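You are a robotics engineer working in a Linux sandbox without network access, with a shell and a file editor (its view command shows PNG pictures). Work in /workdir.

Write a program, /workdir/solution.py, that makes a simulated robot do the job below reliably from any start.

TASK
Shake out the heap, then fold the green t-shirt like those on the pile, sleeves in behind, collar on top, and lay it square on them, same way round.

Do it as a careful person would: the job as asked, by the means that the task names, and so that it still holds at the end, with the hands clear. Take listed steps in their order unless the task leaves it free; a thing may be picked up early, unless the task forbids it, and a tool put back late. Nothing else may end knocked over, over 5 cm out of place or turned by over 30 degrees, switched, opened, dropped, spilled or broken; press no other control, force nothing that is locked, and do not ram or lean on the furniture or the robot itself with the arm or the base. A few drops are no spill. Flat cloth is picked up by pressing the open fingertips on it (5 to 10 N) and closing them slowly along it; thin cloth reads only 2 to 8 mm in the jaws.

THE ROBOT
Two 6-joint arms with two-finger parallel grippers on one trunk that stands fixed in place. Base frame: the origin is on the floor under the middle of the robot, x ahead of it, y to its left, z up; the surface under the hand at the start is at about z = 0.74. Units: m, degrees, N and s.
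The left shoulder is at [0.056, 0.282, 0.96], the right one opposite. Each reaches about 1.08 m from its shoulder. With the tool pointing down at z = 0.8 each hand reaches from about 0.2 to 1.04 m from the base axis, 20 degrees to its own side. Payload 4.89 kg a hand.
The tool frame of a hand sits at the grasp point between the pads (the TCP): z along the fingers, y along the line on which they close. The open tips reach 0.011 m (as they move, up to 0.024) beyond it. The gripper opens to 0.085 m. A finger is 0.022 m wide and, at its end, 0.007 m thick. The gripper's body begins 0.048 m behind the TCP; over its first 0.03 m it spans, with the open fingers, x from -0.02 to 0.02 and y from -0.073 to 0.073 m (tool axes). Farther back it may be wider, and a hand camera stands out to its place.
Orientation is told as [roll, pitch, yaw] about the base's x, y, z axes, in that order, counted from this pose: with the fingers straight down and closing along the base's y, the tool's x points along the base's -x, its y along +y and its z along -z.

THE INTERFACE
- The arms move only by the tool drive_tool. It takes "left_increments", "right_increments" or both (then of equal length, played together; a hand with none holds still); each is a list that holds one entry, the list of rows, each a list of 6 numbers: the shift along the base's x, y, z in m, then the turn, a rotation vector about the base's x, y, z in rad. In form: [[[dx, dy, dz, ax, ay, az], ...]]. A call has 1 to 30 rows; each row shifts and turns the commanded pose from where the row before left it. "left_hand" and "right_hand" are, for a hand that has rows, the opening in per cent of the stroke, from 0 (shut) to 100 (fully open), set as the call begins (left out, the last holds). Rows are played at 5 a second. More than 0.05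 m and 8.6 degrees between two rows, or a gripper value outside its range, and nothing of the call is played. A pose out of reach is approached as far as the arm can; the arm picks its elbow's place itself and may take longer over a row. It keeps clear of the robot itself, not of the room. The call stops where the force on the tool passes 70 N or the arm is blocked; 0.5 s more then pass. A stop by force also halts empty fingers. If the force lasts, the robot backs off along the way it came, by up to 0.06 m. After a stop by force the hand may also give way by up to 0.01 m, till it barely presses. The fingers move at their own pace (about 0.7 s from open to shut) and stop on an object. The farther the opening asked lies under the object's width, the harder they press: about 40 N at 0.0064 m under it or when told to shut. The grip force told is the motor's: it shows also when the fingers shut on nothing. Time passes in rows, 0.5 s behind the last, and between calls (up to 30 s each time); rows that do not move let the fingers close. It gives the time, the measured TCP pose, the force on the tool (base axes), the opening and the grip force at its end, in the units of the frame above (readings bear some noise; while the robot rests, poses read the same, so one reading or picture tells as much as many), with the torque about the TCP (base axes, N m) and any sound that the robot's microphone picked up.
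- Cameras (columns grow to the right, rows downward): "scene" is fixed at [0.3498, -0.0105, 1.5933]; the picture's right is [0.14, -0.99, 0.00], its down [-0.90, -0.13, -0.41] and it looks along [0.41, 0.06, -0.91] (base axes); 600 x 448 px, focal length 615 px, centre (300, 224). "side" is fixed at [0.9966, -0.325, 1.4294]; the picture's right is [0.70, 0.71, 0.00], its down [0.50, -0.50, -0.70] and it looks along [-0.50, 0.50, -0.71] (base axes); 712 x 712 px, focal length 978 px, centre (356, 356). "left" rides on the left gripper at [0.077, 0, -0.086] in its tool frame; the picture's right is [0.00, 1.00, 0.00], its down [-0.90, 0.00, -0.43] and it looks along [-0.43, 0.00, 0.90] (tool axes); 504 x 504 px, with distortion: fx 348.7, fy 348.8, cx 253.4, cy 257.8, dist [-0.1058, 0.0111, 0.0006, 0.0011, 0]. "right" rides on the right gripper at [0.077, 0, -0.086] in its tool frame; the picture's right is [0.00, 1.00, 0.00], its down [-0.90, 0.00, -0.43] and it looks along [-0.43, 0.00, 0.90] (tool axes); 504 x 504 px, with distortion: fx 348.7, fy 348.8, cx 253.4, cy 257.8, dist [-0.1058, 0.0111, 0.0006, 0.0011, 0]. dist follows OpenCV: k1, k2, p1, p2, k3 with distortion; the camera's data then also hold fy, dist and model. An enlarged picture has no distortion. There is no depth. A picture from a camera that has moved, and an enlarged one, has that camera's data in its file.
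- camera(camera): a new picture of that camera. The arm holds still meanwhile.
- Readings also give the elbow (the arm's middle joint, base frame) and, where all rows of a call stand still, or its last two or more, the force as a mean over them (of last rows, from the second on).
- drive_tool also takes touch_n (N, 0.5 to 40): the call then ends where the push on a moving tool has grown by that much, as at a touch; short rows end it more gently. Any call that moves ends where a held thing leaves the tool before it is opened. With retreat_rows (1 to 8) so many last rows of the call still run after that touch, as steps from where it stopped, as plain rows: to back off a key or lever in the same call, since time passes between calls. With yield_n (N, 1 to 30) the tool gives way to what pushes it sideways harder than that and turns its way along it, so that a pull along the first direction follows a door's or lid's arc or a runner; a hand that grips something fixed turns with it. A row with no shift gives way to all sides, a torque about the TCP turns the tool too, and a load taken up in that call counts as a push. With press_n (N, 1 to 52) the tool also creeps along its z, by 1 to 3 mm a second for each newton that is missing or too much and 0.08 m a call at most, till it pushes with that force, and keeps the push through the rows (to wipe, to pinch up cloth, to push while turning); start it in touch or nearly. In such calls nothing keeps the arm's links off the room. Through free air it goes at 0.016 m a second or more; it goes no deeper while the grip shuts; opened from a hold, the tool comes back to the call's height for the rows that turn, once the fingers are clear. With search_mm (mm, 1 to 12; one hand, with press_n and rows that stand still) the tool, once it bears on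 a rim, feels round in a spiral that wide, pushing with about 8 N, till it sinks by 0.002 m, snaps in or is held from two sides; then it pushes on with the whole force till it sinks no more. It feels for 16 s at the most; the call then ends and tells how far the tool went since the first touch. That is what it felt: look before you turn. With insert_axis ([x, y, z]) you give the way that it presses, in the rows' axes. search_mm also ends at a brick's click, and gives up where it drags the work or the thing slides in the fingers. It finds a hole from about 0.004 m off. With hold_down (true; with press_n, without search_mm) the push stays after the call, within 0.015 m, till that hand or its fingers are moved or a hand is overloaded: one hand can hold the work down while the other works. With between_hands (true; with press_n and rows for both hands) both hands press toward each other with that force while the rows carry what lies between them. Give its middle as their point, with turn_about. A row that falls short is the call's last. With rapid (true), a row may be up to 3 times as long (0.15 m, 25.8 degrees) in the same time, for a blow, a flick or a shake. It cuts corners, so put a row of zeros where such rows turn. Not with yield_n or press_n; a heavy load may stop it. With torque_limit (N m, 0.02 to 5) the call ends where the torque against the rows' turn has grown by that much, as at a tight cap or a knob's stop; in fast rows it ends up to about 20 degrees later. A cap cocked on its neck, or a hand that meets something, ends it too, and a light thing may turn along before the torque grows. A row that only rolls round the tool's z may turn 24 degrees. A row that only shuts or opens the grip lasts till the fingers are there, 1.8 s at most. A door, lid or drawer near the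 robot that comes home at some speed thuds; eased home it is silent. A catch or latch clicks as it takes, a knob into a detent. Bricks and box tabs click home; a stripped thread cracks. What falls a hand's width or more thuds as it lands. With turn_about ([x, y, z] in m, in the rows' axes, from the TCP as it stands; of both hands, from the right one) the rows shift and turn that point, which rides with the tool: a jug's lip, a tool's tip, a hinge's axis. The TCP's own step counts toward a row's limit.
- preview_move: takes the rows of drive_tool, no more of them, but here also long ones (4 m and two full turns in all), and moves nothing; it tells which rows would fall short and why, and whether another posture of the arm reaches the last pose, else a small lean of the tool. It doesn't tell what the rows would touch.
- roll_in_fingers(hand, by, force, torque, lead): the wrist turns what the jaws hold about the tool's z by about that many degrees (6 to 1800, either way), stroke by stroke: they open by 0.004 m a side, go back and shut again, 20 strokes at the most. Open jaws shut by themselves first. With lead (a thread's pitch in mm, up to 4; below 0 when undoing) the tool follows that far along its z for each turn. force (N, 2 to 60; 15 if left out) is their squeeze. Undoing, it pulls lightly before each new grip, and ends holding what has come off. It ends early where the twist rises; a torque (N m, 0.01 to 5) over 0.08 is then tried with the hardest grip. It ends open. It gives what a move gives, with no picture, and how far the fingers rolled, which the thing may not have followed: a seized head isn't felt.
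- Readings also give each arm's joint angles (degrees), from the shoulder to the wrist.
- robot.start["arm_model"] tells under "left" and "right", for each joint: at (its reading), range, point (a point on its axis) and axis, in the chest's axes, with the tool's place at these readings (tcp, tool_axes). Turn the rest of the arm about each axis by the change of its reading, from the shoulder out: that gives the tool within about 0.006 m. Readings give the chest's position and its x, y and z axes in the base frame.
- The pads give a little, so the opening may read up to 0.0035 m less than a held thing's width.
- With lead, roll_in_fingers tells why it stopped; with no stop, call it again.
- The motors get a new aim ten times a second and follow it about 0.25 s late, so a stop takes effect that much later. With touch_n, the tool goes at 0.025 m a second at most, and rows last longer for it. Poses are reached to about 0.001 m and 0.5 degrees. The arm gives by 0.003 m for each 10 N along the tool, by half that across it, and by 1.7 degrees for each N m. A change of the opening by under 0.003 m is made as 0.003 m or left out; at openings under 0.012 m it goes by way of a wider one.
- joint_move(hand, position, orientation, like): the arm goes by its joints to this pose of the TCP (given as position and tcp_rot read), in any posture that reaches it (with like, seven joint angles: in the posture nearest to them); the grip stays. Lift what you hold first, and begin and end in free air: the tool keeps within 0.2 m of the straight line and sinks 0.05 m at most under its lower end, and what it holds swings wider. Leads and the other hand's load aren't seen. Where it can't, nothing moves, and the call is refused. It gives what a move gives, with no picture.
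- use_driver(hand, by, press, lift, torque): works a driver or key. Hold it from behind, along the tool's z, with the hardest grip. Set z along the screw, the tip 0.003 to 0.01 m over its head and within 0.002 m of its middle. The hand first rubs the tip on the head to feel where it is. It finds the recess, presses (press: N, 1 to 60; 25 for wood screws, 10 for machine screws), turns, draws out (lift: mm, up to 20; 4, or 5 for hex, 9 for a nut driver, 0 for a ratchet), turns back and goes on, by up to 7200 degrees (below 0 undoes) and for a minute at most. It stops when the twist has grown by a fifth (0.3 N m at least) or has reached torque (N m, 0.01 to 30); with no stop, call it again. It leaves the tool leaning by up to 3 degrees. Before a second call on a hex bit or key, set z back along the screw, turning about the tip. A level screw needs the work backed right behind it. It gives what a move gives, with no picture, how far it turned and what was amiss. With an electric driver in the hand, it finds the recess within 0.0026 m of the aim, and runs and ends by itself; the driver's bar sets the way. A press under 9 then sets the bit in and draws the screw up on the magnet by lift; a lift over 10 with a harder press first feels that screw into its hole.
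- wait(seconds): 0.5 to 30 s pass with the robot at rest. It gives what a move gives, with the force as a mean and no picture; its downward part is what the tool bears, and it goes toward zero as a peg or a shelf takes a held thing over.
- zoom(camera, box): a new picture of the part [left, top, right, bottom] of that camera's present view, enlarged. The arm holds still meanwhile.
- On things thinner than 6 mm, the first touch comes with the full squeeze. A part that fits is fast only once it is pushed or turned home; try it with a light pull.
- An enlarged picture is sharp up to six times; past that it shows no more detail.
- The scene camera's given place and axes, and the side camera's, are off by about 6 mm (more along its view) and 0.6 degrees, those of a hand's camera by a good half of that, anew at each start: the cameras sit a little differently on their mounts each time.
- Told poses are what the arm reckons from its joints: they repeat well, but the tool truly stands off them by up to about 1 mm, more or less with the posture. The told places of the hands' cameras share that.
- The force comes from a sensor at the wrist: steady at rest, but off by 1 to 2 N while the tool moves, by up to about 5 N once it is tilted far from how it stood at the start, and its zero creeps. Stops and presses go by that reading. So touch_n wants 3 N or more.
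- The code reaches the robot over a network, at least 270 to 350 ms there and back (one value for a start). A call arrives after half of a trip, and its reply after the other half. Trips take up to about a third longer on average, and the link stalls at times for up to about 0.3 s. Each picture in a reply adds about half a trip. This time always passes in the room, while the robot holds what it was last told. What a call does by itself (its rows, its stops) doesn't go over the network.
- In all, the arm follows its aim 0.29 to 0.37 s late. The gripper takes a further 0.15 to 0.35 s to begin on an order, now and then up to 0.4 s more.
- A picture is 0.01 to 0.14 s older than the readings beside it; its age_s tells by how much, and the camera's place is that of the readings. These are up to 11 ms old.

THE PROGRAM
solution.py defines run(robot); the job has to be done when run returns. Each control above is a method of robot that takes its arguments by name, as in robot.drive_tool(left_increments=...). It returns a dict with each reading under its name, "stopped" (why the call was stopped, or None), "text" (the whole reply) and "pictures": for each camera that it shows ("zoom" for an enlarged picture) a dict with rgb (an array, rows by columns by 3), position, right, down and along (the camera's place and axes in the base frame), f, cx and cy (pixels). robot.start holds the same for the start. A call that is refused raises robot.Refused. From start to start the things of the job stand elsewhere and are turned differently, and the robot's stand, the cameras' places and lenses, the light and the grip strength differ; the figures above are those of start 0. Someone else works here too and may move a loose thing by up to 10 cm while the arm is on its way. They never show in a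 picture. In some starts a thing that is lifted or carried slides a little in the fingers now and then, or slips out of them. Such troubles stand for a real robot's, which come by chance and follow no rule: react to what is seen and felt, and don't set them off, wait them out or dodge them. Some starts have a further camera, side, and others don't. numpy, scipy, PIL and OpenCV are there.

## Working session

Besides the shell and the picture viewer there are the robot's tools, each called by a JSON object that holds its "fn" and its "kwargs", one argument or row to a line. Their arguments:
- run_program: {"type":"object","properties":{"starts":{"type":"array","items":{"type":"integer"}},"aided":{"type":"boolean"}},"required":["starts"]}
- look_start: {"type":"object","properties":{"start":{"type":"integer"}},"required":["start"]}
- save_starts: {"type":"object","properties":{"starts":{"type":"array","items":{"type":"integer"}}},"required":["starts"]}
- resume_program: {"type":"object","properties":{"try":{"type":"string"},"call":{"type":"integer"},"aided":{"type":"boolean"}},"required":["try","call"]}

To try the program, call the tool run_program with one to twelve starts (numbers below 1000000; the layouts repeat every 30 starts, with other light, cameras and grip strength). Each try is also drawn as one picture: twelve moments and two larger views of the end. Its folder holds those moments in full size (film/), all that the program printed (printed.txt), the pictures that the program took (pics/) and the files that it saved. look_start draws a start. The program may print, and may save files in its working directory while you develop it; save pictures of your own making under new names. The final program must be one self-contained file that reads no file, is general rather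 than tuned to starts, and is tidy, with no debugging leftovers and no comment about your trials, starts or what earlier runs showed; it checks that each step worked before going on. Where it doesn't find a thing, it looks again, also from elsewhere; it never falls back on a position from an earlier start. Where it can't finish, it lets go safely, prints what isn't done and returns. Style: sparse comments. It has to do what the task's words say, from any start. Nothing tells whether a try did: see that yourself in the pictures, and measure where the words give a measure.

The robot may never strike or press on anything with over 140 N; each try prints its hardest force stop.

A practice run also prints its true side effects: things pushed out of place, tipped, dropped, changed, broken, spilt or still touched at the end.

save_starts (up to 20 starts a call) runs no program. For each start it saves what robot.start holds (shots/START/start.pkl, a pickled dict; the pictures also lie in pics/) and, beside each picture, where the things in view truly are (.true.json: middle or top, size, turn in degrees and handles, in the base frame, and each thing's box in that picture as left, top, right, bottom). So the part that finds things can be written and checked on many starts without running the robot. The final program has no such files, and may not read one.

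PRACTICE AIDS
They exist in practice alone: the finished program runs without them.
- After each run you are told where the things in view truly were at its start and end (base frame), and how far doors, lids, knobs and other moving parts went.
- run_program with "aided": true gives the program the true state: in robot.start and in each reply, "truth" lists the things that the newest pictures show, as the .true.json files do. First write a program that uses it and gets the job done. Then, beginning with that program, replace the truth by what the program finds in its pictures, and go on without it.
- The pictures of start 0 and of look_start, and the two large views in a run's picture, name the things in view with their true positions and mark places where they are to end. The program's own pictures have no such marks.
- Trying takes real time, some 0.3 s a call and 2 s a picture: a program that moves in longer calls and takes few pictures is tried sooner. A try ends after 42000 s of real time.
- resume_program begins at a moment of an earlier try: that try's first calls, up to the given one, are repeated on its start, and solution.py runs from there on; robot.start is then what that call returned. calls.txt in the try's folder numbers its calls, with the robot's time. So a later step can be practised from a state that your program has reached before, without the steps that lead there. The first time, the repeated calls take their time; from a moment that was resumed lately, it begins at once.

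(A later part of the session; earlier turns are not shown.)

View /workdir/pics/all0.png

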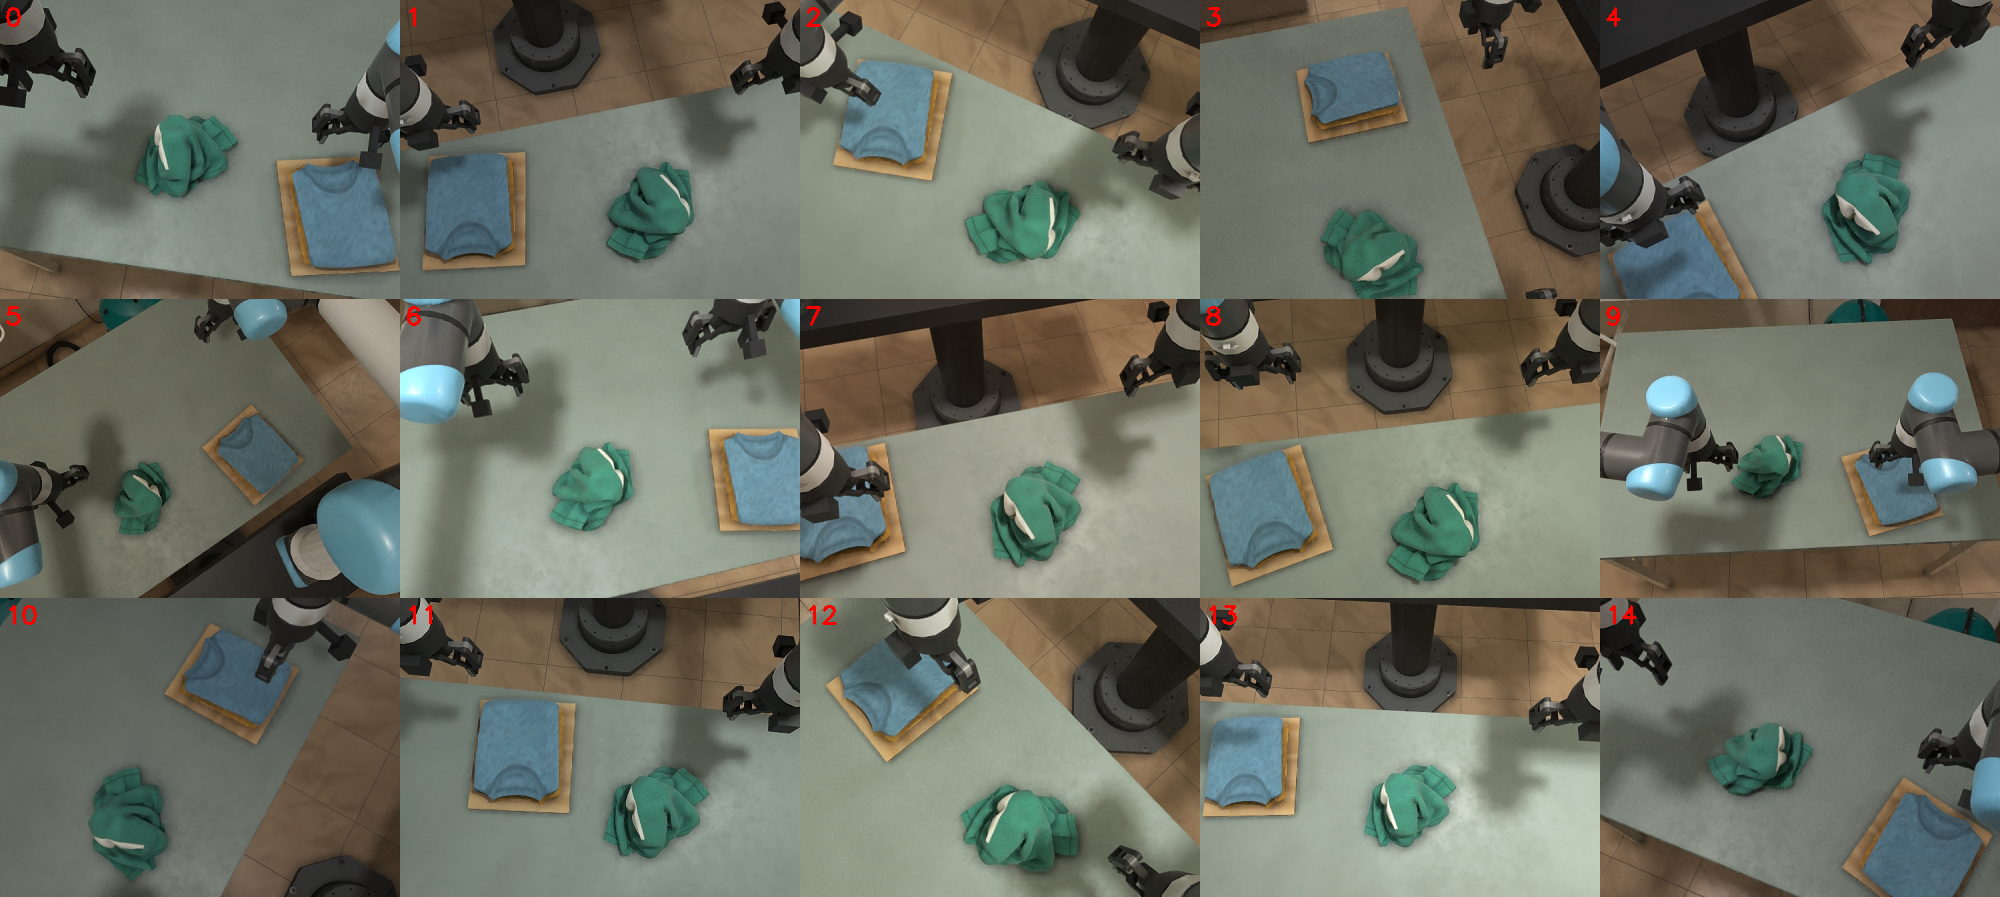

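View /workdir/pics/all1.png

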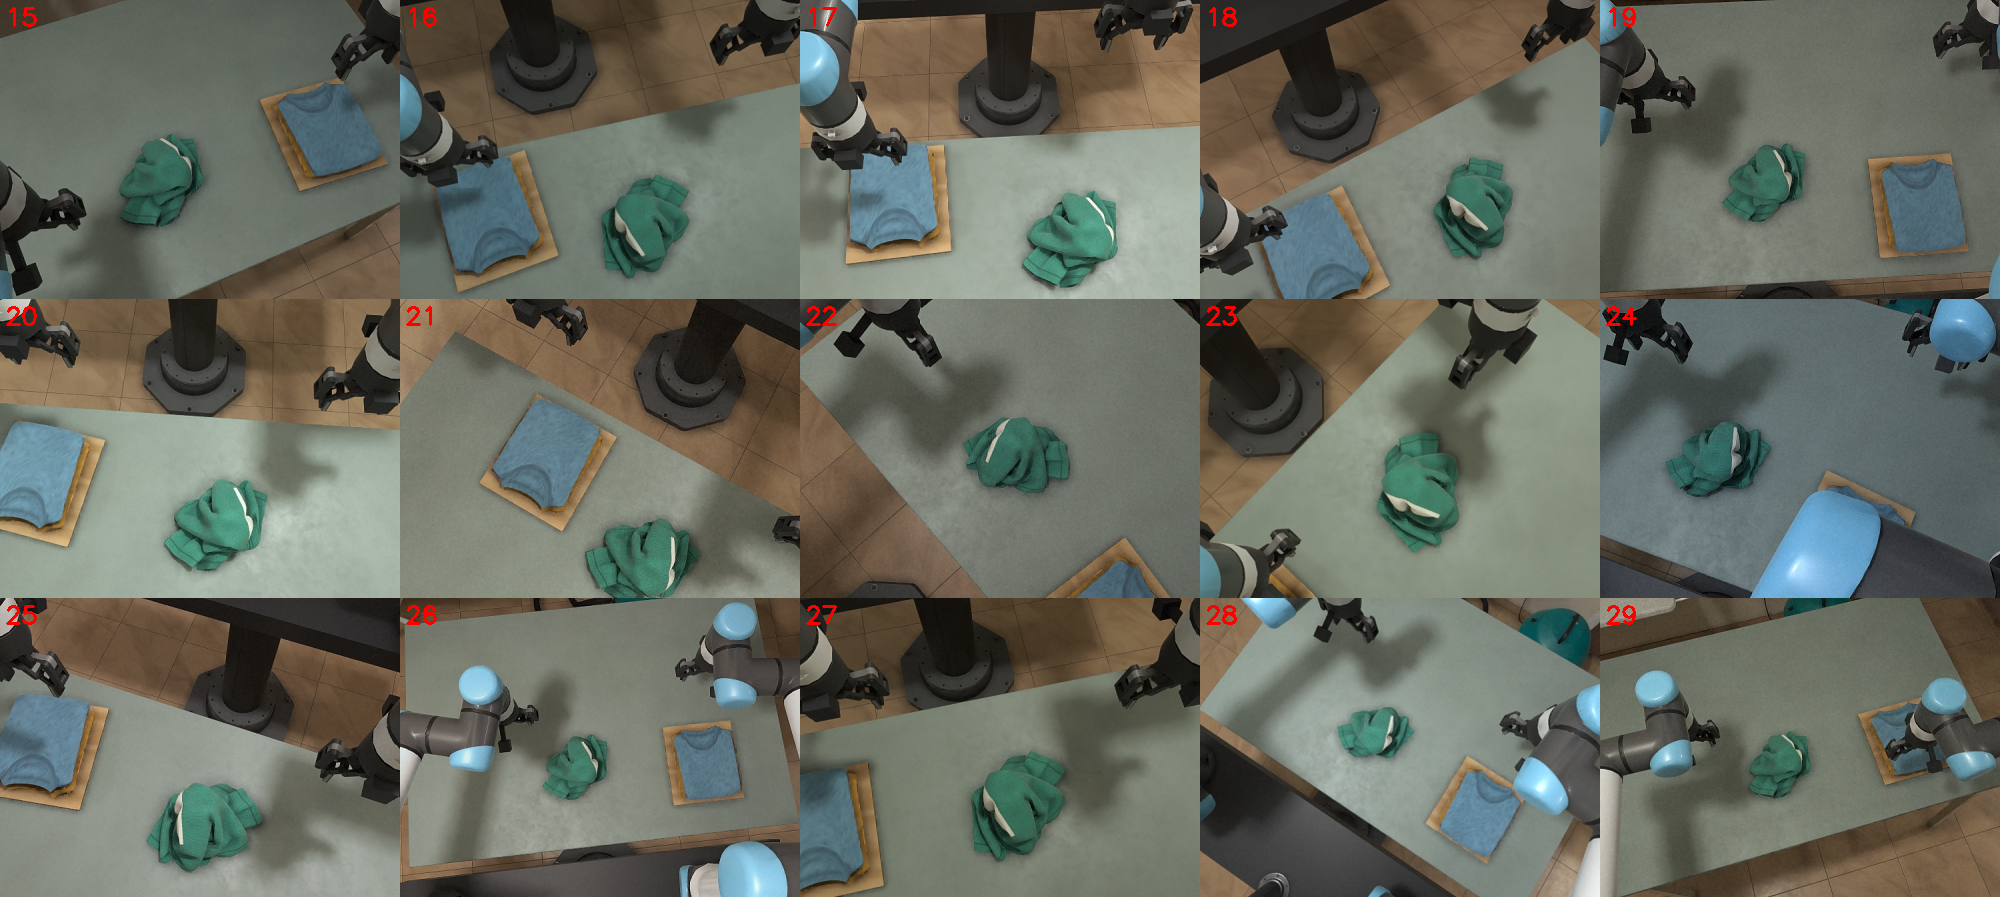

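```bash
cd /workdir; python3 -c "
import pickle, json, numpy as np, cv2
for i in range(30):
    s=pickle.load(open(f'shots/{i}/start.pkl','rb'))
    t=json.load(open(f'shots/{i}/pics/000_scene.true.json'))
    th=t['things'][0]
    c=np.array(th['centre'])
    print(i,c[:2],np.round(np.array(th['own_corners'])-c,3)[:,:2].tolist(),np.round(np.array(th['neck'])-c,3),th['top_z'], s['left_position'], s['right_position'])
"
cat > /workdir/vis.py <<'E'
import numpy as np, cv2
def project(c,P):
    d=P-np.asarray(c['position'])
    z=d@np.asarray(c['along']); z=np.where(z>1e-3,z,np.nan)
    x=d@np.asarray(c['right'])/z; y=d@np.asarray(c['down'])/z
    if 'dist' in c:
        k1,k2,p1,p2,k3=c['dist']; r2=x*x+y*y
        g=1+k1*r2+k2*r2*r2+k3*r2**3
        g=np.where(r2<1.6,g,np.nan)
        x,y=x*g+2*p1*x*y+p2*(r2+2*x*x), y*g+p1*(r2+2*y*y)+2*p2*x*y
    return np.stack([c['cx']+c['f']*x,c['cy']+c.get('fy',c['f'])*y],-1)
def top(c,z=0.74,x0=0.1,x1=1.4,y0=-0.8,y1=0.9,res=0.004):
    xs=np.arange(x1,x0,-res); ys=np.arange(y1,y0,-res)
    X,Y=np.meshgrid(xs,ys,indexing='ij')
    uv=np.nan_to_num(project(c,np.stack([X,Y,np.full_like(X,z)],-1)),nan=-10).astype(np.float32)
    return cv2.remap(c['rgb'],uv[...,0],uv[...,1],cv2.INTER_LINEAR)
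E
python3 -c "
import pickle,cv2,numpy as np
from vis import *
ims=[]
for i in [0,1,3,5,9,11,21,26,28,29,8,16]:
    s=pickle.load(open(f'shots/{i}/start.pkl','rb'))
    out=None
    for k in ['left','right','side','scene']:
        t=top(s['pictures'][k])
        out=t if out is None else np.where(t.any(-1,keepdims=True),t,out)
    out=out[:,:,::-1].copy()
    for x in np.arange(0.2,1.4,0.2): cv2.line(out,(0,int((1.4-x)/.004)),(8,int((1.4-x)/.004)),(0,255,255),1); cv2.putText(out,'%.1f'%x,(10,int((1.4-x)/.004)+4),0,0.35,(0,255,255),1)
    for y in np.arange(-0.6,0.9,0.2): cv2.line(out,(int((0.9-y)/.004),0),(int((0.9-y)/.004),8),(0,255,255),1); cv2.putText(out,'%.1f'%y,(int((0.9-y)/.004)-10,20),0,0.35,(0,255,255),1)
    cv2.putText(out,str(i),(380,315),0,0.8,(0,0,255),2)
    ims.append(out)
cv2.imwrite('pics/tops.png',np.vstack([np.hstack(ims[r*4:r*4+4]) for r in range(3)]))
"

```

```text
0 [0.703 0.079] [[-0.079, -0.004], [-0.007, 0.005], [0.049, -0.098], [-0.055, 0.077]] [ 0.084 -0.022 -0.027] 0.851 [0.6692, 0.27, 1.0439] [0.693, -0.2273, 0.9358]
1 [0.853 0.179] [[-0.079, -0.004], [-0.007, 0.005], [0.049, -0.098], [-0.055, 0.077]] [ 0.084 -0.022 -0.027] 0.851 [0.6854, 0.3949, 0.9653] [0.6565, -0.1828, 0.9584]
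2 [ 0.703 -0.021] [[-0.079, -0.004], [-0.007, 0.005], [0.049, -0.098], [-0.055, 0.077]] [ 0.084 -0.022 -0.027] 0.851 [0.5496, 0.1107, 0.9918] [0.6344, -0.4135, 0.9359]
3 [0.853 0.179] [[-0.079, -0.004], [-0.007, 0.005], [0.049, -0.098], [-0.055, 0.077]] [ 0.084 -0.022 -0.027] 0.851 [0.6294, 0.4137, 0.9557] [0.5445, -0.1337, 0.9684]
4 [0.697 0.061] [[0.079, 0.004], [0.007, -0.005], [-0.049, 0.098], [0.055, -0.077]] [-0.084  0.022 -0.027] 0.851 [0.5497, 0.2497, 0.982] [0.5997, -0.2771, 0.9567]
5 [0.447 0.011] [[0.079, 0.004], [0.007, -0.005], [-0.049, 0.098], [0.055, -0.077]] [-0.084  0.022 -0.027] 0.851 [0.5483, 0.1168, 0.9694] [0.6679, -0.4193, 1.0091]
6 [0.447 0.011] [[0.079, 0.004], [0.007, -0.005], [-0.049, 0.098], [0.055, -0.077]] [-0.084  0.022 -0.027] 0.851 [0.59, 0.1704, 0.9981] [0.5813, -0.2516, 1.0349]
7 [0.697 0.061] [[0.079, 0.004], [0.007, -0.005], [-0.049, 0.098], [0.055, -0.077]] [-0.084  0.022 -0.027] 0.851 [0.5694, 0.2992, 0.9638] [0.6756, -0.2421, 0.9986]
8 [ 0.803 -0.02 ] [[-0.079, -0.005], [-0.007, 0.004], [0.049, -0.099], [-0.055, 0.076]] [ 0.084 -0.023 -0.027] 0.851 [0.575, 0.2085, 0.9686] [0.5181, -0.3154, 0.9719]
9 [0.697 0.061] [[0.079, 0.004], [0.007, -0.005], [-0.049, 0.098], [0.055, -0.077]] [-0.084  0.022 -0.027] 0.851 [0.5779, 0.1837, 1.0227] [0.5711, -0.2482, 1.009]
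10 [0.753 0.079] [[-0.079, -0.004], [-0.007, 0.005], [0.049, -0.098], [-0.055, 0.077]] [ 0.084 -0.022 -0.027] 0.851 [0.6173, 0.2802, 0.9733] [0.6349, -0.2912, 1.0369]
11 [0.847 0.161] [[0.079, 0.004], [0.007, -0.005], [-0.049, 0.098], [0.055, -0.077]] [-0.084  0.022 -0.027] 0.851 [0.6836, 0.3089, 0.9535] [0.663, -0.2362, 0.9846]
12 [0.697 0.061] [[0.079, 0.004], [0.007, -0.005], [-0.049, 0.098], [0.055, -0.077]] [-0.084  0.022 -0.027] 0.851 [0.6369, 0.2309, 1.0047] [0.6302, -0.1955, 1.0328]
13 [0.747 0.011] [[0.079, 0.005], [0.007, -0.004], [-0.049, 0.098], [0.055, -0.077]] [-0.084  0.022 -0.027] 0.851 [0.6355, 0.277, 1.0269] [0.5872, -0.3167, 1.0099]
14 [0.697 0.061] [[0.079, 0.005], [0.007, -0.004], [-0.049, 0.098], [0.055, -0.077]] [-0.084  0.022 -0.027] 0.851 [0.6802, 0.2741, 1.0074] [0.6863, -0.3063, 1.011]
15 [0.697 0.061] [[0.079, 0.005], [0.007, -0.004], [-0.049, 0.098], [0.055, -0.077]] [-0.084  0.022 -0.027] 0.851 [0.575, 0.2667, 1.032] [0.6533, -0.3188, 1.0294]
16 [0.847 0.161] [[0.079, 0.005], [0.007, -0.004], [-0.049, 0.098], [0.055, -0.077]] [-0.084  0.022 -0.027] 0.851 [0.6163, 0.386, 0.9948] [0.696, -0.1492, 0.9486]
17 [0.803 0.08 ] [[-0.079, -0.005], [-0.007, 0.004], [0.049, -0.099], [-0.055, 0.076]] [ 0.084 -0.023 -0.027] 0.851 [0.5346, 0.1693, 1.0399] [0.6851, -0.305, 0.941]
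18 [0.797 0.111] [[0.079, 0.005], [0.007, -0.004], [-0.049, 0.098], [0.055, -0.077]] [-0.084  0.022 -0.027] 0.851 [0.6194, 0.3782, 0.9535] [0.7049, -0.3109, 0.9821]
19 [0.447 0.011] [[0.079, 0.004], [0.007, -0.005], [-0.049, 0.098], [0.055, -0.077]] [-0.084  0.022 -0.027] 0.851 [0.5659, 0.1983, 0.9996] [0.6566, -0.4235, 0.9934]
20 [0.803 0.129] [[-0.079, -0.004], [-0.007, 0.005], [0.049, -0.098], [-0.055, 0.077]] [ 0.084 -0.022 -0.027] 0.851 [0.6399, 0.3233, 1.0254] [0.5852, -0.2039, 1.0165]
21 [0.803 0.129] [[-0.079, -0.004], [-0.007, 0.005], [0.049, -0.098], [-0.055, 0.077]] [ 0.084 -0.022 -0.027] 0.851 [0.6825, 0.309, 1.0375] [0.5481, -0.2338, 1.012]
22 [0.753 0.129] [[-0.079, -0.004], [-0.007, 0.005], [0.049, -0.098], [-0.055, 0.077]] [ 0.084 -0.022 -0.027] 0.851 [0.7146, 0.356, 1.0273] [0.5382, -0.1584, 0.9771]
23 [0.747 0.011] [[0.079, 0.004], [0.007, -0.005], [-0.049, 0.098], [0.055, -0.077]] [-0.084  0.022 -0.027] 0.851 [0.7045, 0.1965, 0.9758] [0.6732, -0.2618, 0.9354]
24 [0.447 0.011] [[0.079, 0.005], [0.007, -0.004], [-0.049, 0.098], [0.055, -0.077]] [-0.084  0.022 -0.027] 0.851 [0.5461, 0.1278, 0.9985] [0.7049, -0.3661, 0.9939]
25 [0.697 0.061] [[0.079, 0.004], [0.007, -0.005], [-0.049, 0.098], [0.055, -0.077]] [-0.084  0.022 -0.027] 0.851 [0.6161, 0.2741, 1.0056] [0.6279, -0.2669, 1.0186]
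26 [0.447 0.011] [[0.079, 0.005], [0.007, -0.004], [-0.049, 0.098], [0.055, -0.077]] [-0.084  0.022 -0.027] 0.851 [0.5379, 0.1585, 1.0113] [0.6117, -0.3404, 1.0125]
27 [0.697 0.061] [[0.079, 0.004], [0.007, -0.005], [-0.049, 0.098], [0.055, -0.077]] [-0.084  0.022 -0.027] 0.851 [0.6219, 0.2813, 1.0222] [0.534, -0.1738, 0.9967]
28 [0.447 0.011] [[0.079, 0.005], [0.007, -0.004], [-0.049, 0.098], [0.055, -0.077]] [-0.084  0.022 -0.027] 0.851 [0.6075, 0.163, 0.9949] [0.5931, -0.3272, 0.9991]
29 [0.697 0.061] [[0.079, 0.004], [0.007, -0.005], [-0.049, 0.098], [0.055, -0.077]] [-0.084  0.022 -0.027] 0.851 [0.7183, 0.2733, 0.9784] [0.5582, -0.2543, 0.9578]
```

View /workdir/pics/tops.png

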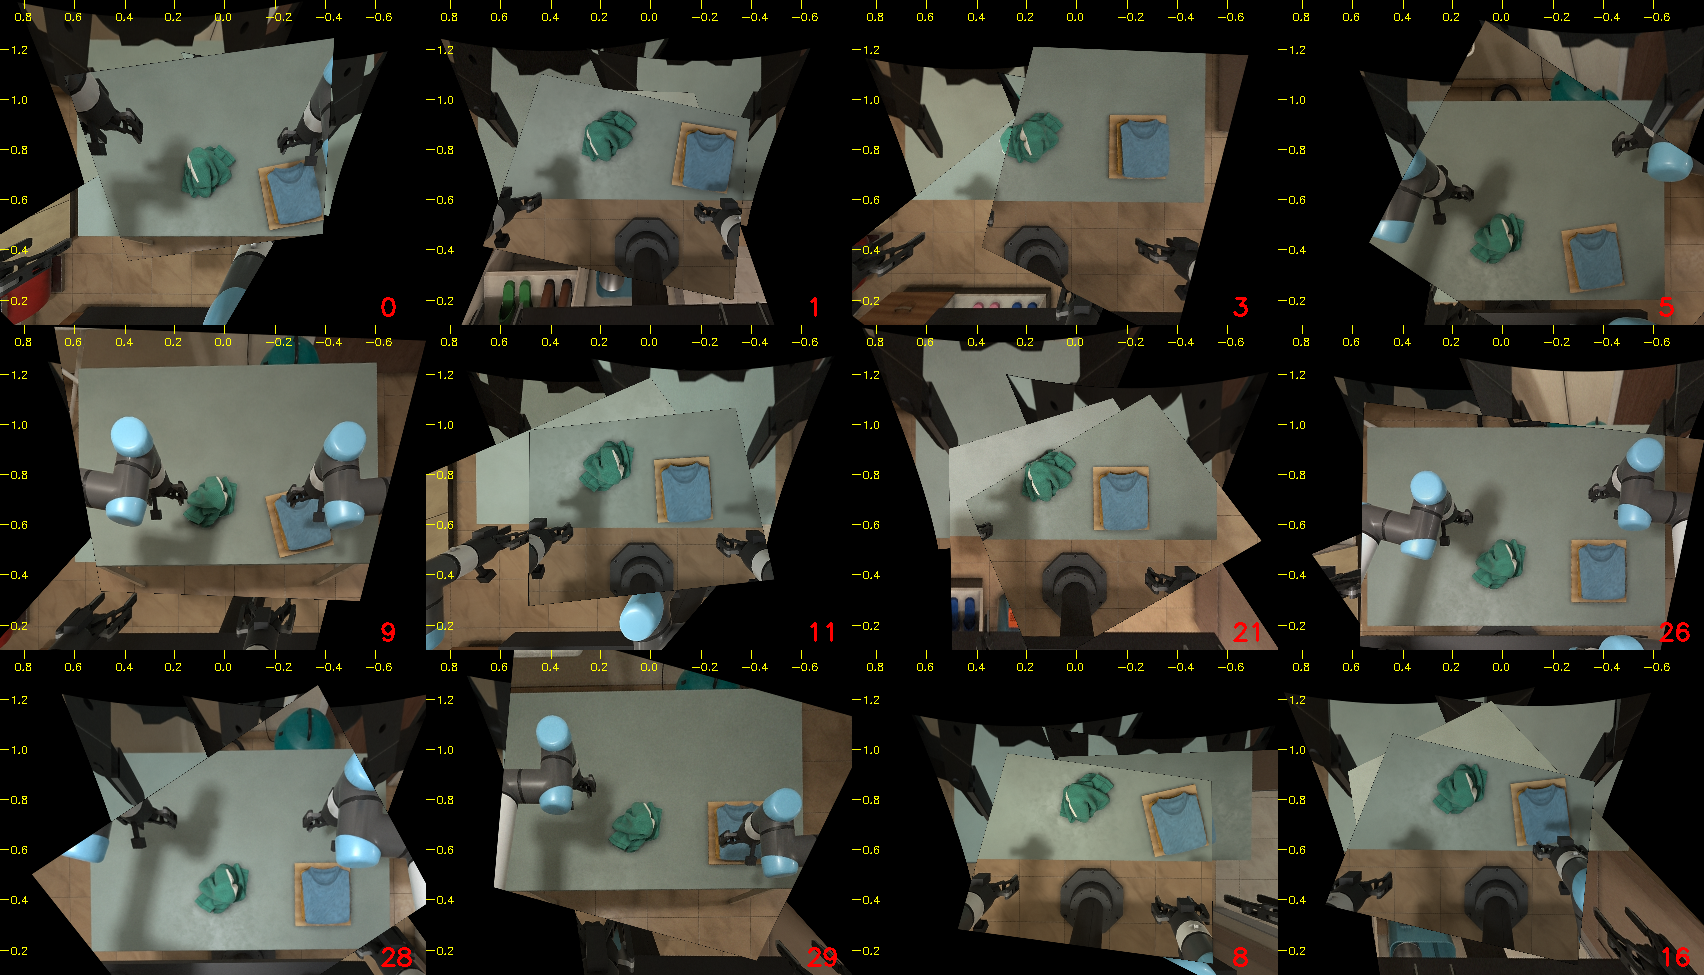

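```bash
cd /workdir; cat > lib0.py <<'E'
import numpy as np, cv2, time, pickle
from scipy.spatial.transform import Rotation as Rot
R0=np.diag([-1.,1,-1])
def rot(roll=0,pitch=0,yaw=0): return Rot.from_euler('xyz',[roll,pitch,yaw],degrees=True).as_matrix()@R0
class Rig:
    def __init__(s,robot):
        s.r=robot; s.last=robot.start; s.n=0; s.t0=time.time()
    def pos(s,h): return np.array(s.last[h+'_position'],float)
    def ori(s,h): return rot(*s.last[h+'_tcp_rot'])
    def drive(s,**k):
        s.last=s.r.drive_tool(**k)
        if s.last['stopped']: print('STOPPED',s.last['stopped'])
        return s.last
    def move(s,left=None,right=None,step=0.045,turn=8.0,n=None,lh=None,rh=None,**k):
        d={}
        for h,g in (('left',left),('right',right)):
            if g is None: continue
            p,R=g if isinstance(g,tuple) else (g,None)
            dp=np.zeros(3) if p is None else np.array(p,float)-s.pos(h)
            dr=np.zeros(3) if R is None else Rot.from_matrix(R@s.ori(h).T).as_rotvec()
            d[h]=np.r_[dp,dr]
        if n is None: n=max(1,max(int(np.ceil(max(np.linalg.norm(v[:3])/step,np.degrees(np.linalg.norm(v[3:]))/turn))) for v in d.values()))
        left_n=n
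        while left_n>0:
            m=min(30,left_n); left_n-=m
            a={h+'_increments':[[(v/n).tolist()]*m] for h,v in d.items()}
            if lh is not None: a['left_hand']=lh
            if rh is not None: a['right_hand']=rh
            r=s.drive(**a,**k)
            if r['stopped']: break
        return r
    def grip(s,h,v,n=5,**k):
        return s.drive(**{h+'_increments':[[[0]*6]*n],h+'_hand':v},**k)
    def cam(s,c):
        r=s.r.camera(camera=c); s.tr=r.get('truth')
        p=r['pictures'][c]; return p
    def log(s,tag=''):
        L=s.last
        print('%-10s t=%.1f real=%.0f'%(tag,L['t'],time.time()-s.t0),*['| %s %s %s F%s op %.4f'%(h[0],L[h+'_position'],L[h+'_tcp_rot'],L[h+'_ft_force'],L[h+'_opening']) for h in ('left','right')])
    def truth(s):
        t=getattr(s,'tr',None)
        print('   truth',[x for x in (t or []) if 'green' in x['name']] if isinstance(t,list) else t)
E
cat lib0.py > solution.py; cat >> solution.py <<'E'
def run(robot):
    g=Rig(robot)
    print(robot.start.get('truth'))
    r=g.move(left=([0.72,0.08,0.96],rot(0,0,0)),right=([0.55,-0.45,1.1],rot()))
    print(r['text'],r.keys(),r['pictures'].keys())
    g.log('over')
    g.cam('left'); g.truth()
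    g.move(left=([0.76,0.08,1.0],rot(0,25,0))); g.log('tilt')
    g.cam('left')
    g.move(left=([0.71,0.08,0.90],rot(0,0,0))); g.log('above')
    g.move(left=[0.71,0.08,0.81],step=0.02); g.log('down')
    g.cam('side')
    g.grip('left',0); g.log('shut')
    g.move(left=[0.71,0.08,1.3],step=0.04); g.log('lift')
    g.cam('side'); g.truth(); g.cam('scene')
    g.move(right=([0.70,-0.35,1.05],rot(80,0,0))); g.log('look')
    g.cam('right'); g.truth()
E
```

```text
(no output)
```

{"fn": "run_program", "kwargs": {
  "starts": [0],
  "aided": true
}}

```text
start 0: the program ran to its end; ended at 23 s after 13 calls; force stops 0; side effects: child tee is still touched; picture: runs/003_start0/film.png
truly, at the start (base frame, m): green t-shirt middle [0.703, 0.079, 0.772], its own corners (two of the hem, then the upper outer ends) [[0.624, 0.075, 0.741], [0.696, 0.084, 0.741], [0.752, -0.019, 0.741], [0.648, 0.156, 0.741]], the middle of its top edge [0.787, 0.057, 0.745], 21% lying open; folded blue t-shirt middle [0.612, -0.264, 0.779], turned -78.0 degrees; folded yellow t-shirt middle [0.622, -0.252, 0.758], turned -81.0 degrees; linen board middle [0.616, -0.259, 0.744], turned -79.0 degrees
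truly, at the end (base frame, m): green t-shirt middle [0.7, 0.085, 1.167], its own corners (two of the hem, then the upper outer ends) [[0.646, 0.048, 1.105], [0.688, 0.079, 1.144], [0.762, 0.051, 1.086], [0.616, 0.089, 1.007]], the middle of its top edge [0.804, 0.108, 1.129], 13% lying open; folded blue t-shirt middle [0.612, -0.264, 0.779], turned -78.0 degrees; folded yellow t-shirt middle [0.622, -0.252, 0.758], turned -81.0 degrees; linen board middle [0.616, -0.259, 0.744], turned -79.0 degrees
nt', 'right_opening', 'right_grip_force', 'right_joint angles', 'right_elbow', "left joints allow a turn about the tool's z of", "right joints allow a turn about the tool's z of", 'chest position', 'chest axes', 'truth', 'pictures']) dict_keys([])
over       t=2.2 real=6 | l [0.7196, 0.0798, 0.9598] [0.2, 0.0, 0.1] F[0.1, 0.2, 0.4] op 0.0851 | r [0.5497, -0.4499, 1.1004] [0.2, -0.2, 0.0] F[-0.3, 0.3, 0.0] op 0.0851
   truth [{'name': 'green t-shirt', 'centre': [0.703, 0.079, 0.772], 'corners': [[0.602, 0.13, 0.744], [0.751, -0.038, 0.748], [0.801, 0.035, 0.742], [0.632, 0.179, 0.744]], 'top_z': 0.851, 'own_corners': [[0.624, 0.075, 0.741], [0.696, 0.084, 0.741], [0.752, -0.019, 0.741], [0.648, 0.156, 0.741]], 'lies_open': 0.21, 'neck': [0.787, 0.057, 0.745]}]
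tilt       t=5.4 real=18 | l [0.7567, 0.0805, 0.998] [-0.3, 23.3, -0.2] F[-0.1, 0.3, 0.3] op 0.0851 | r [0.5499, -0.4495, 1.1006] [0.0, 0.0, 0.0] F[-0.2, 0.2, -0.4] op 0.0851
above      t=7.7 real=28 | l [0.7105, 0.0802, 0.9001] [0.1, 0.2, 0.4] F[0.7, -0.2, 0.8] op 0.0851 | r [0.55, -0.4496, 1.1005] [0.0, 0.0, 0.0] F[0.1, 0.2, 0.3] op 0.0851
down       t=9.8 real=52 | l [0.71, 0.08, 0.8103] [0.2, 0.1, 0.3] F[-0.1, -0.3, 0.6] op 0.0851 | r [0.5502, -0.4498, 1.1004] [0.0, 0.0, 0.0] F[-0.1, 0.1, -0.3] op 0.0851
shut       t=15.3 real=223 | l [0.71, 0.0799, 0.8098] [0.2, 0.1, 0.4] F[-0.1, -0.5, 0.9] op 0.0085 | r [0.5501, -0.4498, 1.1004] [0.0, 0.0, 0.0] F[-0.1, 0.2, -0.1] op 0.0851
lift       t=18.6 real=350 | l [0.7091, 0.0809, 1.2515] [0.0, -0.2, 0.4] F[0.2, -0.7, -0.6] op 0.0085 | r [0.5501, -0.4499, 1.1004] [0.0, 0.0, 0.0] F[-0.2, 0.0, -0.3] op 0.0851
   truth [{'name': 'green t-shirt', 'centre': [0.7, 0.084, 1.167], 'corners': [[0.596, 0.053, 1.1], [0.783, 0.042, 1.166], [0.808, 0.105, 1.137], [0.613, 0.099, 1.023]], 'top_z': 1.279, 'own_corners': [[0.64, 0.05, 1.106], [0.687, 0.078, 1.143], [0.762, 0.05, 1.086], [0.614, 0.088, 1.008]], 'lies_open': 0.13, 'neck': [0.804, 0.106, 1.128]}]
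look       t=22.8 real=504 | l [0.709, 0.0813, 1.2519] [0.0, -0.3, 0.4] F[-0.2, -0.4, 0.2] op 0.0085 | r [0.6996, -0.3493, 1.05] [79.8, -0.1, 0.1] F[0.7, -3.6, 3.1] op 0.0851
   truth [{'name': 'green t-shirt', 'centre': [0.7, 0.086, 1.167], 'corners': [[0.598, 0.054, 1.099], [0.783, 0.043, 1.166], [0.808, 0.106, 1.137], [0.653, 0.133, 1.097]], 'top_z': 1.279, 'own_corners': [[0.646, 0.049, 1.104], [0.688, 0.079, 1.144], [0.762, 0.051, 1.086], [0.616, 0.09, 1.007]], 'lies_open': 0.13, 'neck': [0.804, 0.107, 1.128]}]
```

View /workdir/runs/003_start0/film.png

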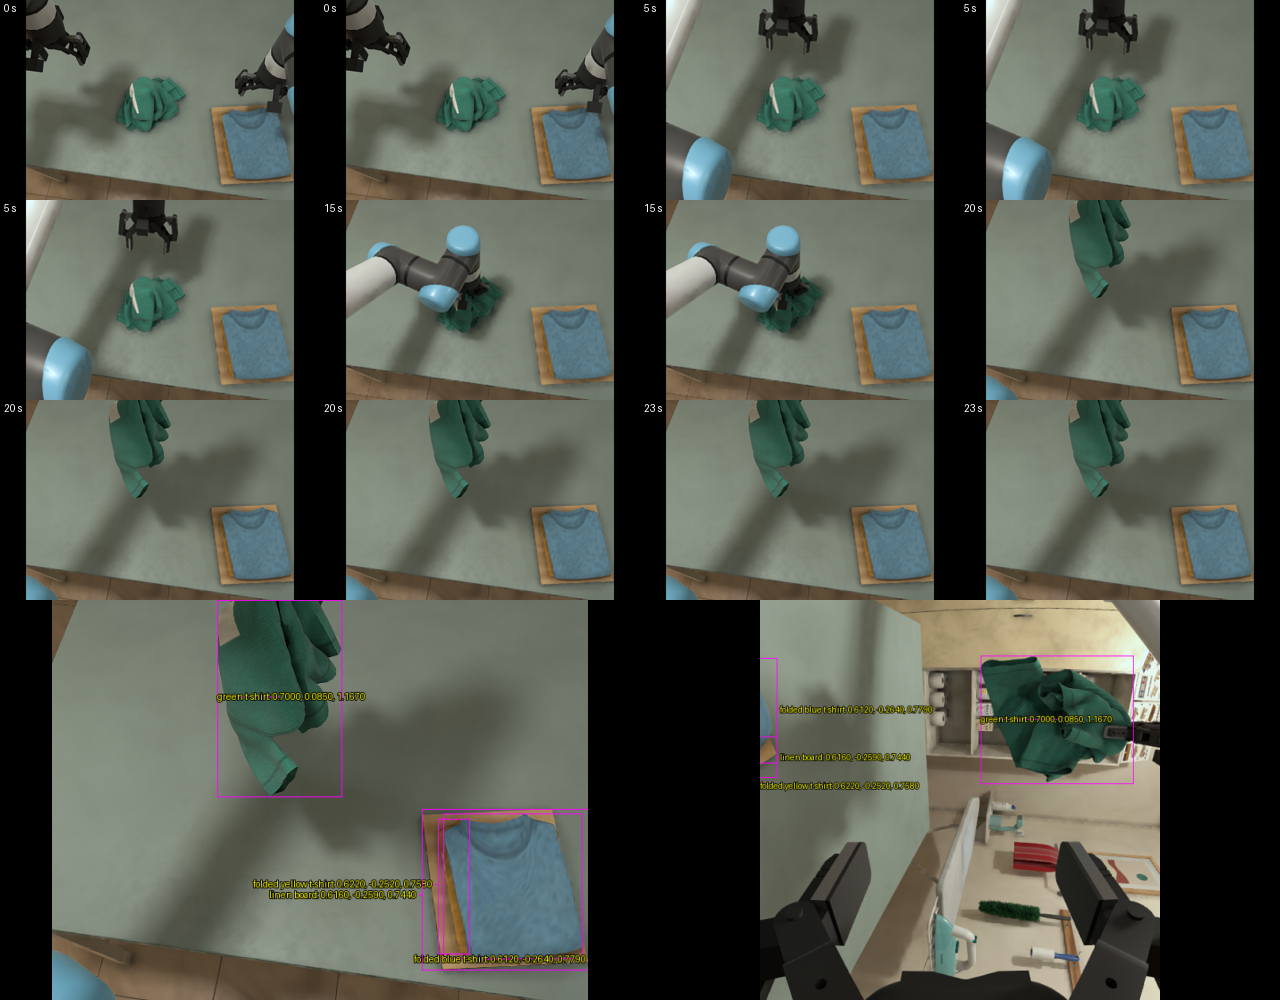

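```bash
cd /workdir/runs/003_start0; ls -R . | head -60; cat calls.txt; head -c 3500 printed.txt
```

```text
.:
calls.txt
film
film.png
pics
printed.txt
solution.py

./film:
00_0s.png
01_0s.png
02_5s.png
03_5s.png
04_5s.png
05_15s.png
06_15s.png
07_20s.png
08_20s.png
09_20s.png
10_23s.png
11_23s.png

./pics:
000_left.json
000_left.png
000_right.json
000_right.png
000_scene.json
000_scene.png
000_side.json
000_side.png
002_left.json
002_left.png
005_left.json
005_left.png
008_side.json
008_side.png
012_side.json
012_side.png
013_scene.json
013_scene.png
015_right.json
015_right.png
1 2.2 s drive_tool
2 2.6 s camera
3 5.4 s drive_tool
4 5.7 s camera
5 7.7 s drive_tool
6 9.8 s drive_tool
7 10.2 s camera
8 15.3 s drive_tool
9 18.6 s drive_tool
10 18.9 s camera
11 19.5 s camera
12 22.8 s drive_tool
13 23.1 s camera
[{'name': 'green t-shirt', 'centre': [0.703, 0.079, 0.772], 'corners': [[0.602, 0.13, 0.744], [0.751, -0.038, 0.748], [0.801, 0.035, 0.742], [0.632, 0.179, 0.744]], 'top_z': 0.851, 'own_corners': [[0.624, 0.075, 0.741], [0.696, 0.084, 0.741], [0.752, -0.019, 0.741], [0.648, 0.156, 0.741]], 'lies_open': 0.21, 'neck': [0.787, 0.057, 0.745]}, {'name': 'folded blue t-shirt', 'centre': [0.612, -0.264, 0.779], 'size': [0.189, 0.229, 0.021], 'yaw': -78.0, 'tilt': 0, 'foot_top_z': [0.769, 0.79]}, {'name': 'folded yellow t-shirt', 'centre': [0.622, -0.252, 0.758], 'size': [0.189, 0.229, 0.021], 'yaw': -81.0, 'tilt': 0, 'foot_top_z': [0.746, 0.77]}, {'name': 'linen board', 'centre': [0.616, -0.259, 0.744], 'size': [0.22, 0.25, 0.008], 'yaw': -79.0, 'tilt': 0, 'foot_top_z': [0.74, 0.748]}]
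t: 2.2
left_position: [0.7196, 0.0798, 0.9598]
left_tcp_rot: [0.2, 0.0, 0.1]
left_ft_force: [0.1, 0.2, 0.4]
left_moment: [-0.03, 0.02, -0.01]
left_opening: 0.0851
left_grip_force: 0.0
left_joint angles: [16.9, 36.3, 0.0, 68.6, 104.8, 90.2, 17.0]
left_elbow: [0.299, 0.34, 1.3029]
right_position: [0.5497, -0.4499, 1.1004]
right_tcp_rot: [0.2, -0.2, 0.0]
right_ft_force: [-0.3, 0.3, 0.0]
right_moment: [-0.04, -0.03, -0.01]
right_opening: 0.0851
right_grip_force: 0.0
right_joint angles: [-19.4, -2.5, 0.0, 98.7, 96.3, 89.8, -19.4]
right_elbow: [0.0451, -0.4071, 1.3849]
left joints allow a turn about the tool's z of: [190.0, -150.0]
right joints allow a turn about the tool's z of: [190.0, -150.0]
chest position: [-0.0001, 0.0, 0.96]
chest axes: [[1.0, -0.0002, 0.0], [0.0002, 1.0, -0.0001], [0.0, 0.0001, 1.0]] dict_keys(['stopped', 'text', 't', 'left_position', 'left_tcp_rot', 'left_ft_force', 'left_moment', 'left_opening', 'left_grip_force', 'left_joint angles', 'left_elbow', 'right_position', 'right_tcp_rot', 'right_ft_force', 'right_moment', 'right_opening', 'right_grip_force', 'right_joint angles', 'right_elbow', "left joints allow a turn about the tool's z of", "right joints allow a turn about the tool's z of", 'chest position', 'chest axes', 'truth', 'pictures']) dict_keys([])
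over       t=2.2 real=6 | l [0.7196, 0.0798, 0.9598] [0.2, 0.0, 0.1] F[0.1, 0.2, 0.4] op 0.0851 | r [0.5497, -0.4499, 1.1004] [0.2, -0.2, 0.0] F[-0.3, 0.3, 0.0] op 0.0851
   truth [{'name': 'green t-shirt', 'centre': [0.703, 0.079, 0.772], 'corners': [[0.602, 0.13, 0.744], [0.751, -0.038, 0.748], [0.801, 0.035, 0.742], [0.632, 0.179, 0.744]], 'top_z': 0.851, 'own_corners': [[0.624, 0.075, 0.741], [0.696, 0.084, 0.741], [0.752, -0.019, 0.741], [0.648, 0.156, 0.741]], 'lies_open': 0.21, 'neck': [0.787, 0.057, 0.745]}]
tilt       t=5.4 real=18 | l [0.7567, 0.0805, 0.998] [-0.3, 23.3, -0.2] F[-0.1, 0.3, 0.3] op 0.0851 | r [0.5499, -0.4495, 1.1006] [0.0, 0.0, 0.0] F[-0.2, 0.2, -0.4] op 0.0851
above      t=7.7 real=28 | l [0.7105, 0.0802, 0.9001] [0.1, 0.2, 0.4] F[0.7, -0.2, 0.8] op 0.0851 | r [0.55, -0.4496, 1.1005] [0.0, 0.0, 0.0] F[0.1, 0.2, 0.3] op 0.0851
down       t=9.8 real=52 | l [0.71, 0.08, 0.8103] [0.2, 0.1, 0.3] F[-0.1, -0.3, 0.6] op 0.0851 | r [0.5502, -0.4498, 1.1004] [0.0, 0.0, 0.0] F[-0.1, 0.1, -0.3] op 0.0851
shut       t=15.3 real=223 | l [0.71, 0.0799, 0.8098] [0.2, 0.1, 0.4] F[-0.1, -0.5, 0.9] op 0.0085 | r [0.5501, -0.4498, 1.1004] [0.0, 0.0, 0.0] F[-0.1, 0.2, -0.1] op 0.0851
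lift       t=18.6 real=350 | l [0.7091, 0.0809, 1.2515] [0.0, -0.2, 0.4] F[0.2, -0.7, -0.6] op 0.0085 | r [0.5501, -0.4499, 1.1004] [0.0, 0.0, 0.0] F[-0.2, 0.0, -0.3] op 0.0851
   truth [{'name': 'green t
```

```bash
cd /workdir/runs/003_start0/pics; python3 -c "
import cv2,numpy as np
f=lambda n,h=700:(lambda im:cv2.resize(im,(int(im.shape[1]*h/im.shape[0]),h)))(cv2.imread(n))
a=np.hstack([f('002_left.png'),f('005_left.png')]); b=np.hstack([f('012_side.png'),f('015_right.png')])
cv2.imwrite('/workdir/pics/v.png',np.vstack([a,b]))"
```

```text
(no output)
```

View /workdir/pics/v.png

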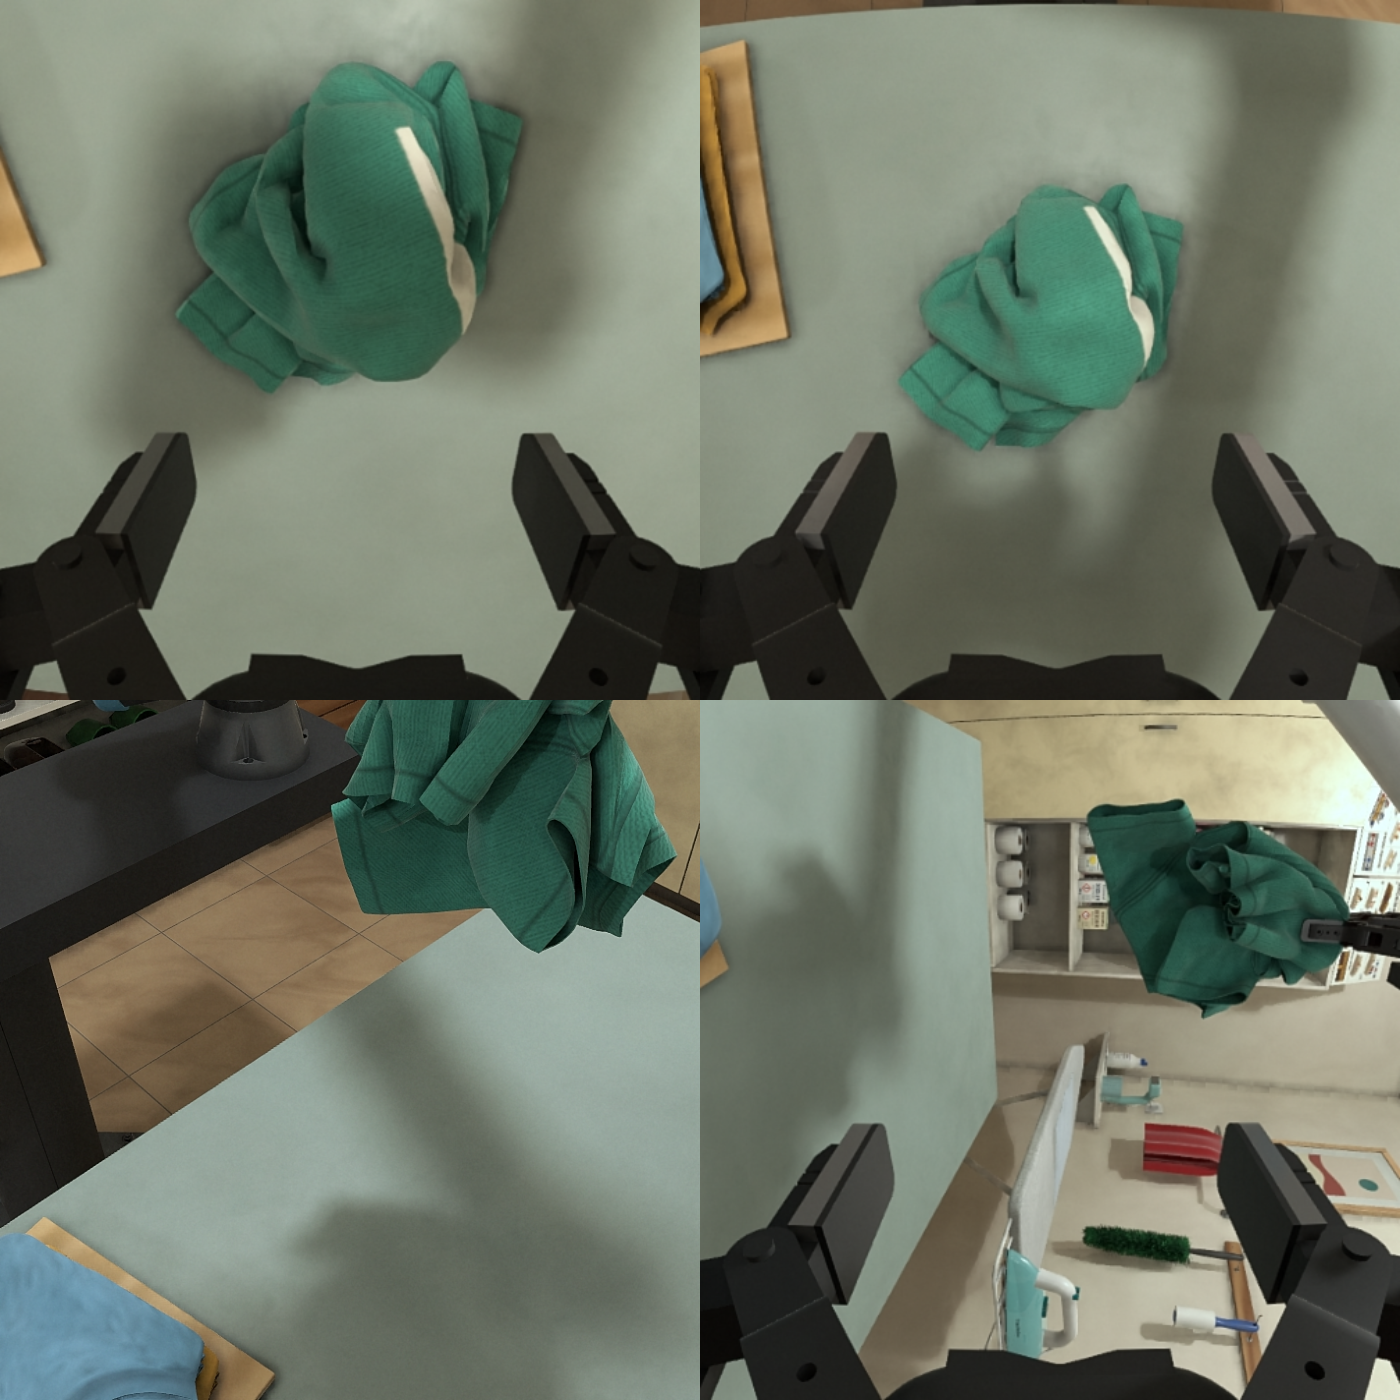

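```bash
cd /workdir; cat >> vis.py <<'E'
import json
def load(path):
    c=json.load(open(path.replace('.png','.json'))); c['rgb']=cv2.imread(path)[:,:,::-1].copy(); return c
def grid(im,x1,y1,res,step=0.05):
    im=im[:,:,::-1].copy(); H,W=im.shape[:2]
    for x in np.arange(np.floor(x1/step)*step,x1-H*res,-step):
        r=int(round((x1-x)/res)); cv2.line(im,(0,r),(10,r),(0,255,255),1); cv2.putText(im,'%.2f'%x,(12,r+4),0,0.35,(0,255,255),1)
        for y in np.arange(np.floor(y1/step)*step,y1-W*res,-step):
            cv2.circle(im,(int(round((y1-y)/res)),r),1,(0,255,255),-1)
    for y in np.arange(np.floor(y1/step)*step,y1-W*res,-step):
        c=int(round((y1-y)/res)); cv2.line(im,(c,0),(c,10),(0,255,255),1); cv2.putText(im,'%.2f'%y,(c-12,22),0,0.35,(0,255,255),1)
    return im
E
python3 -c "
from vis import *
o=[]
for n in ['005_left','000_side','000_left']:
    c=load('runs/003_start0/pics/%s.png'%n)
    im=grid(top(c,0.745,0.55,0.87,-0.08,0.24,0.0005),0.87,0.24,0.0005)
    for p in [[0.624, 0.075], [0.696, 0.084], [0.752, -0.019], [0.648, 0.156],[0.787,0.057]]:
        cv2.circle(im,(int((0.24-p[1])/.0005),int((0.87-p[0])/.0005)),4,(0,0,255),-1)
    o.append(im)
cv2.imwrite('pics/v.png',np.hstack(o))
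"
```

```text
(no output)
```

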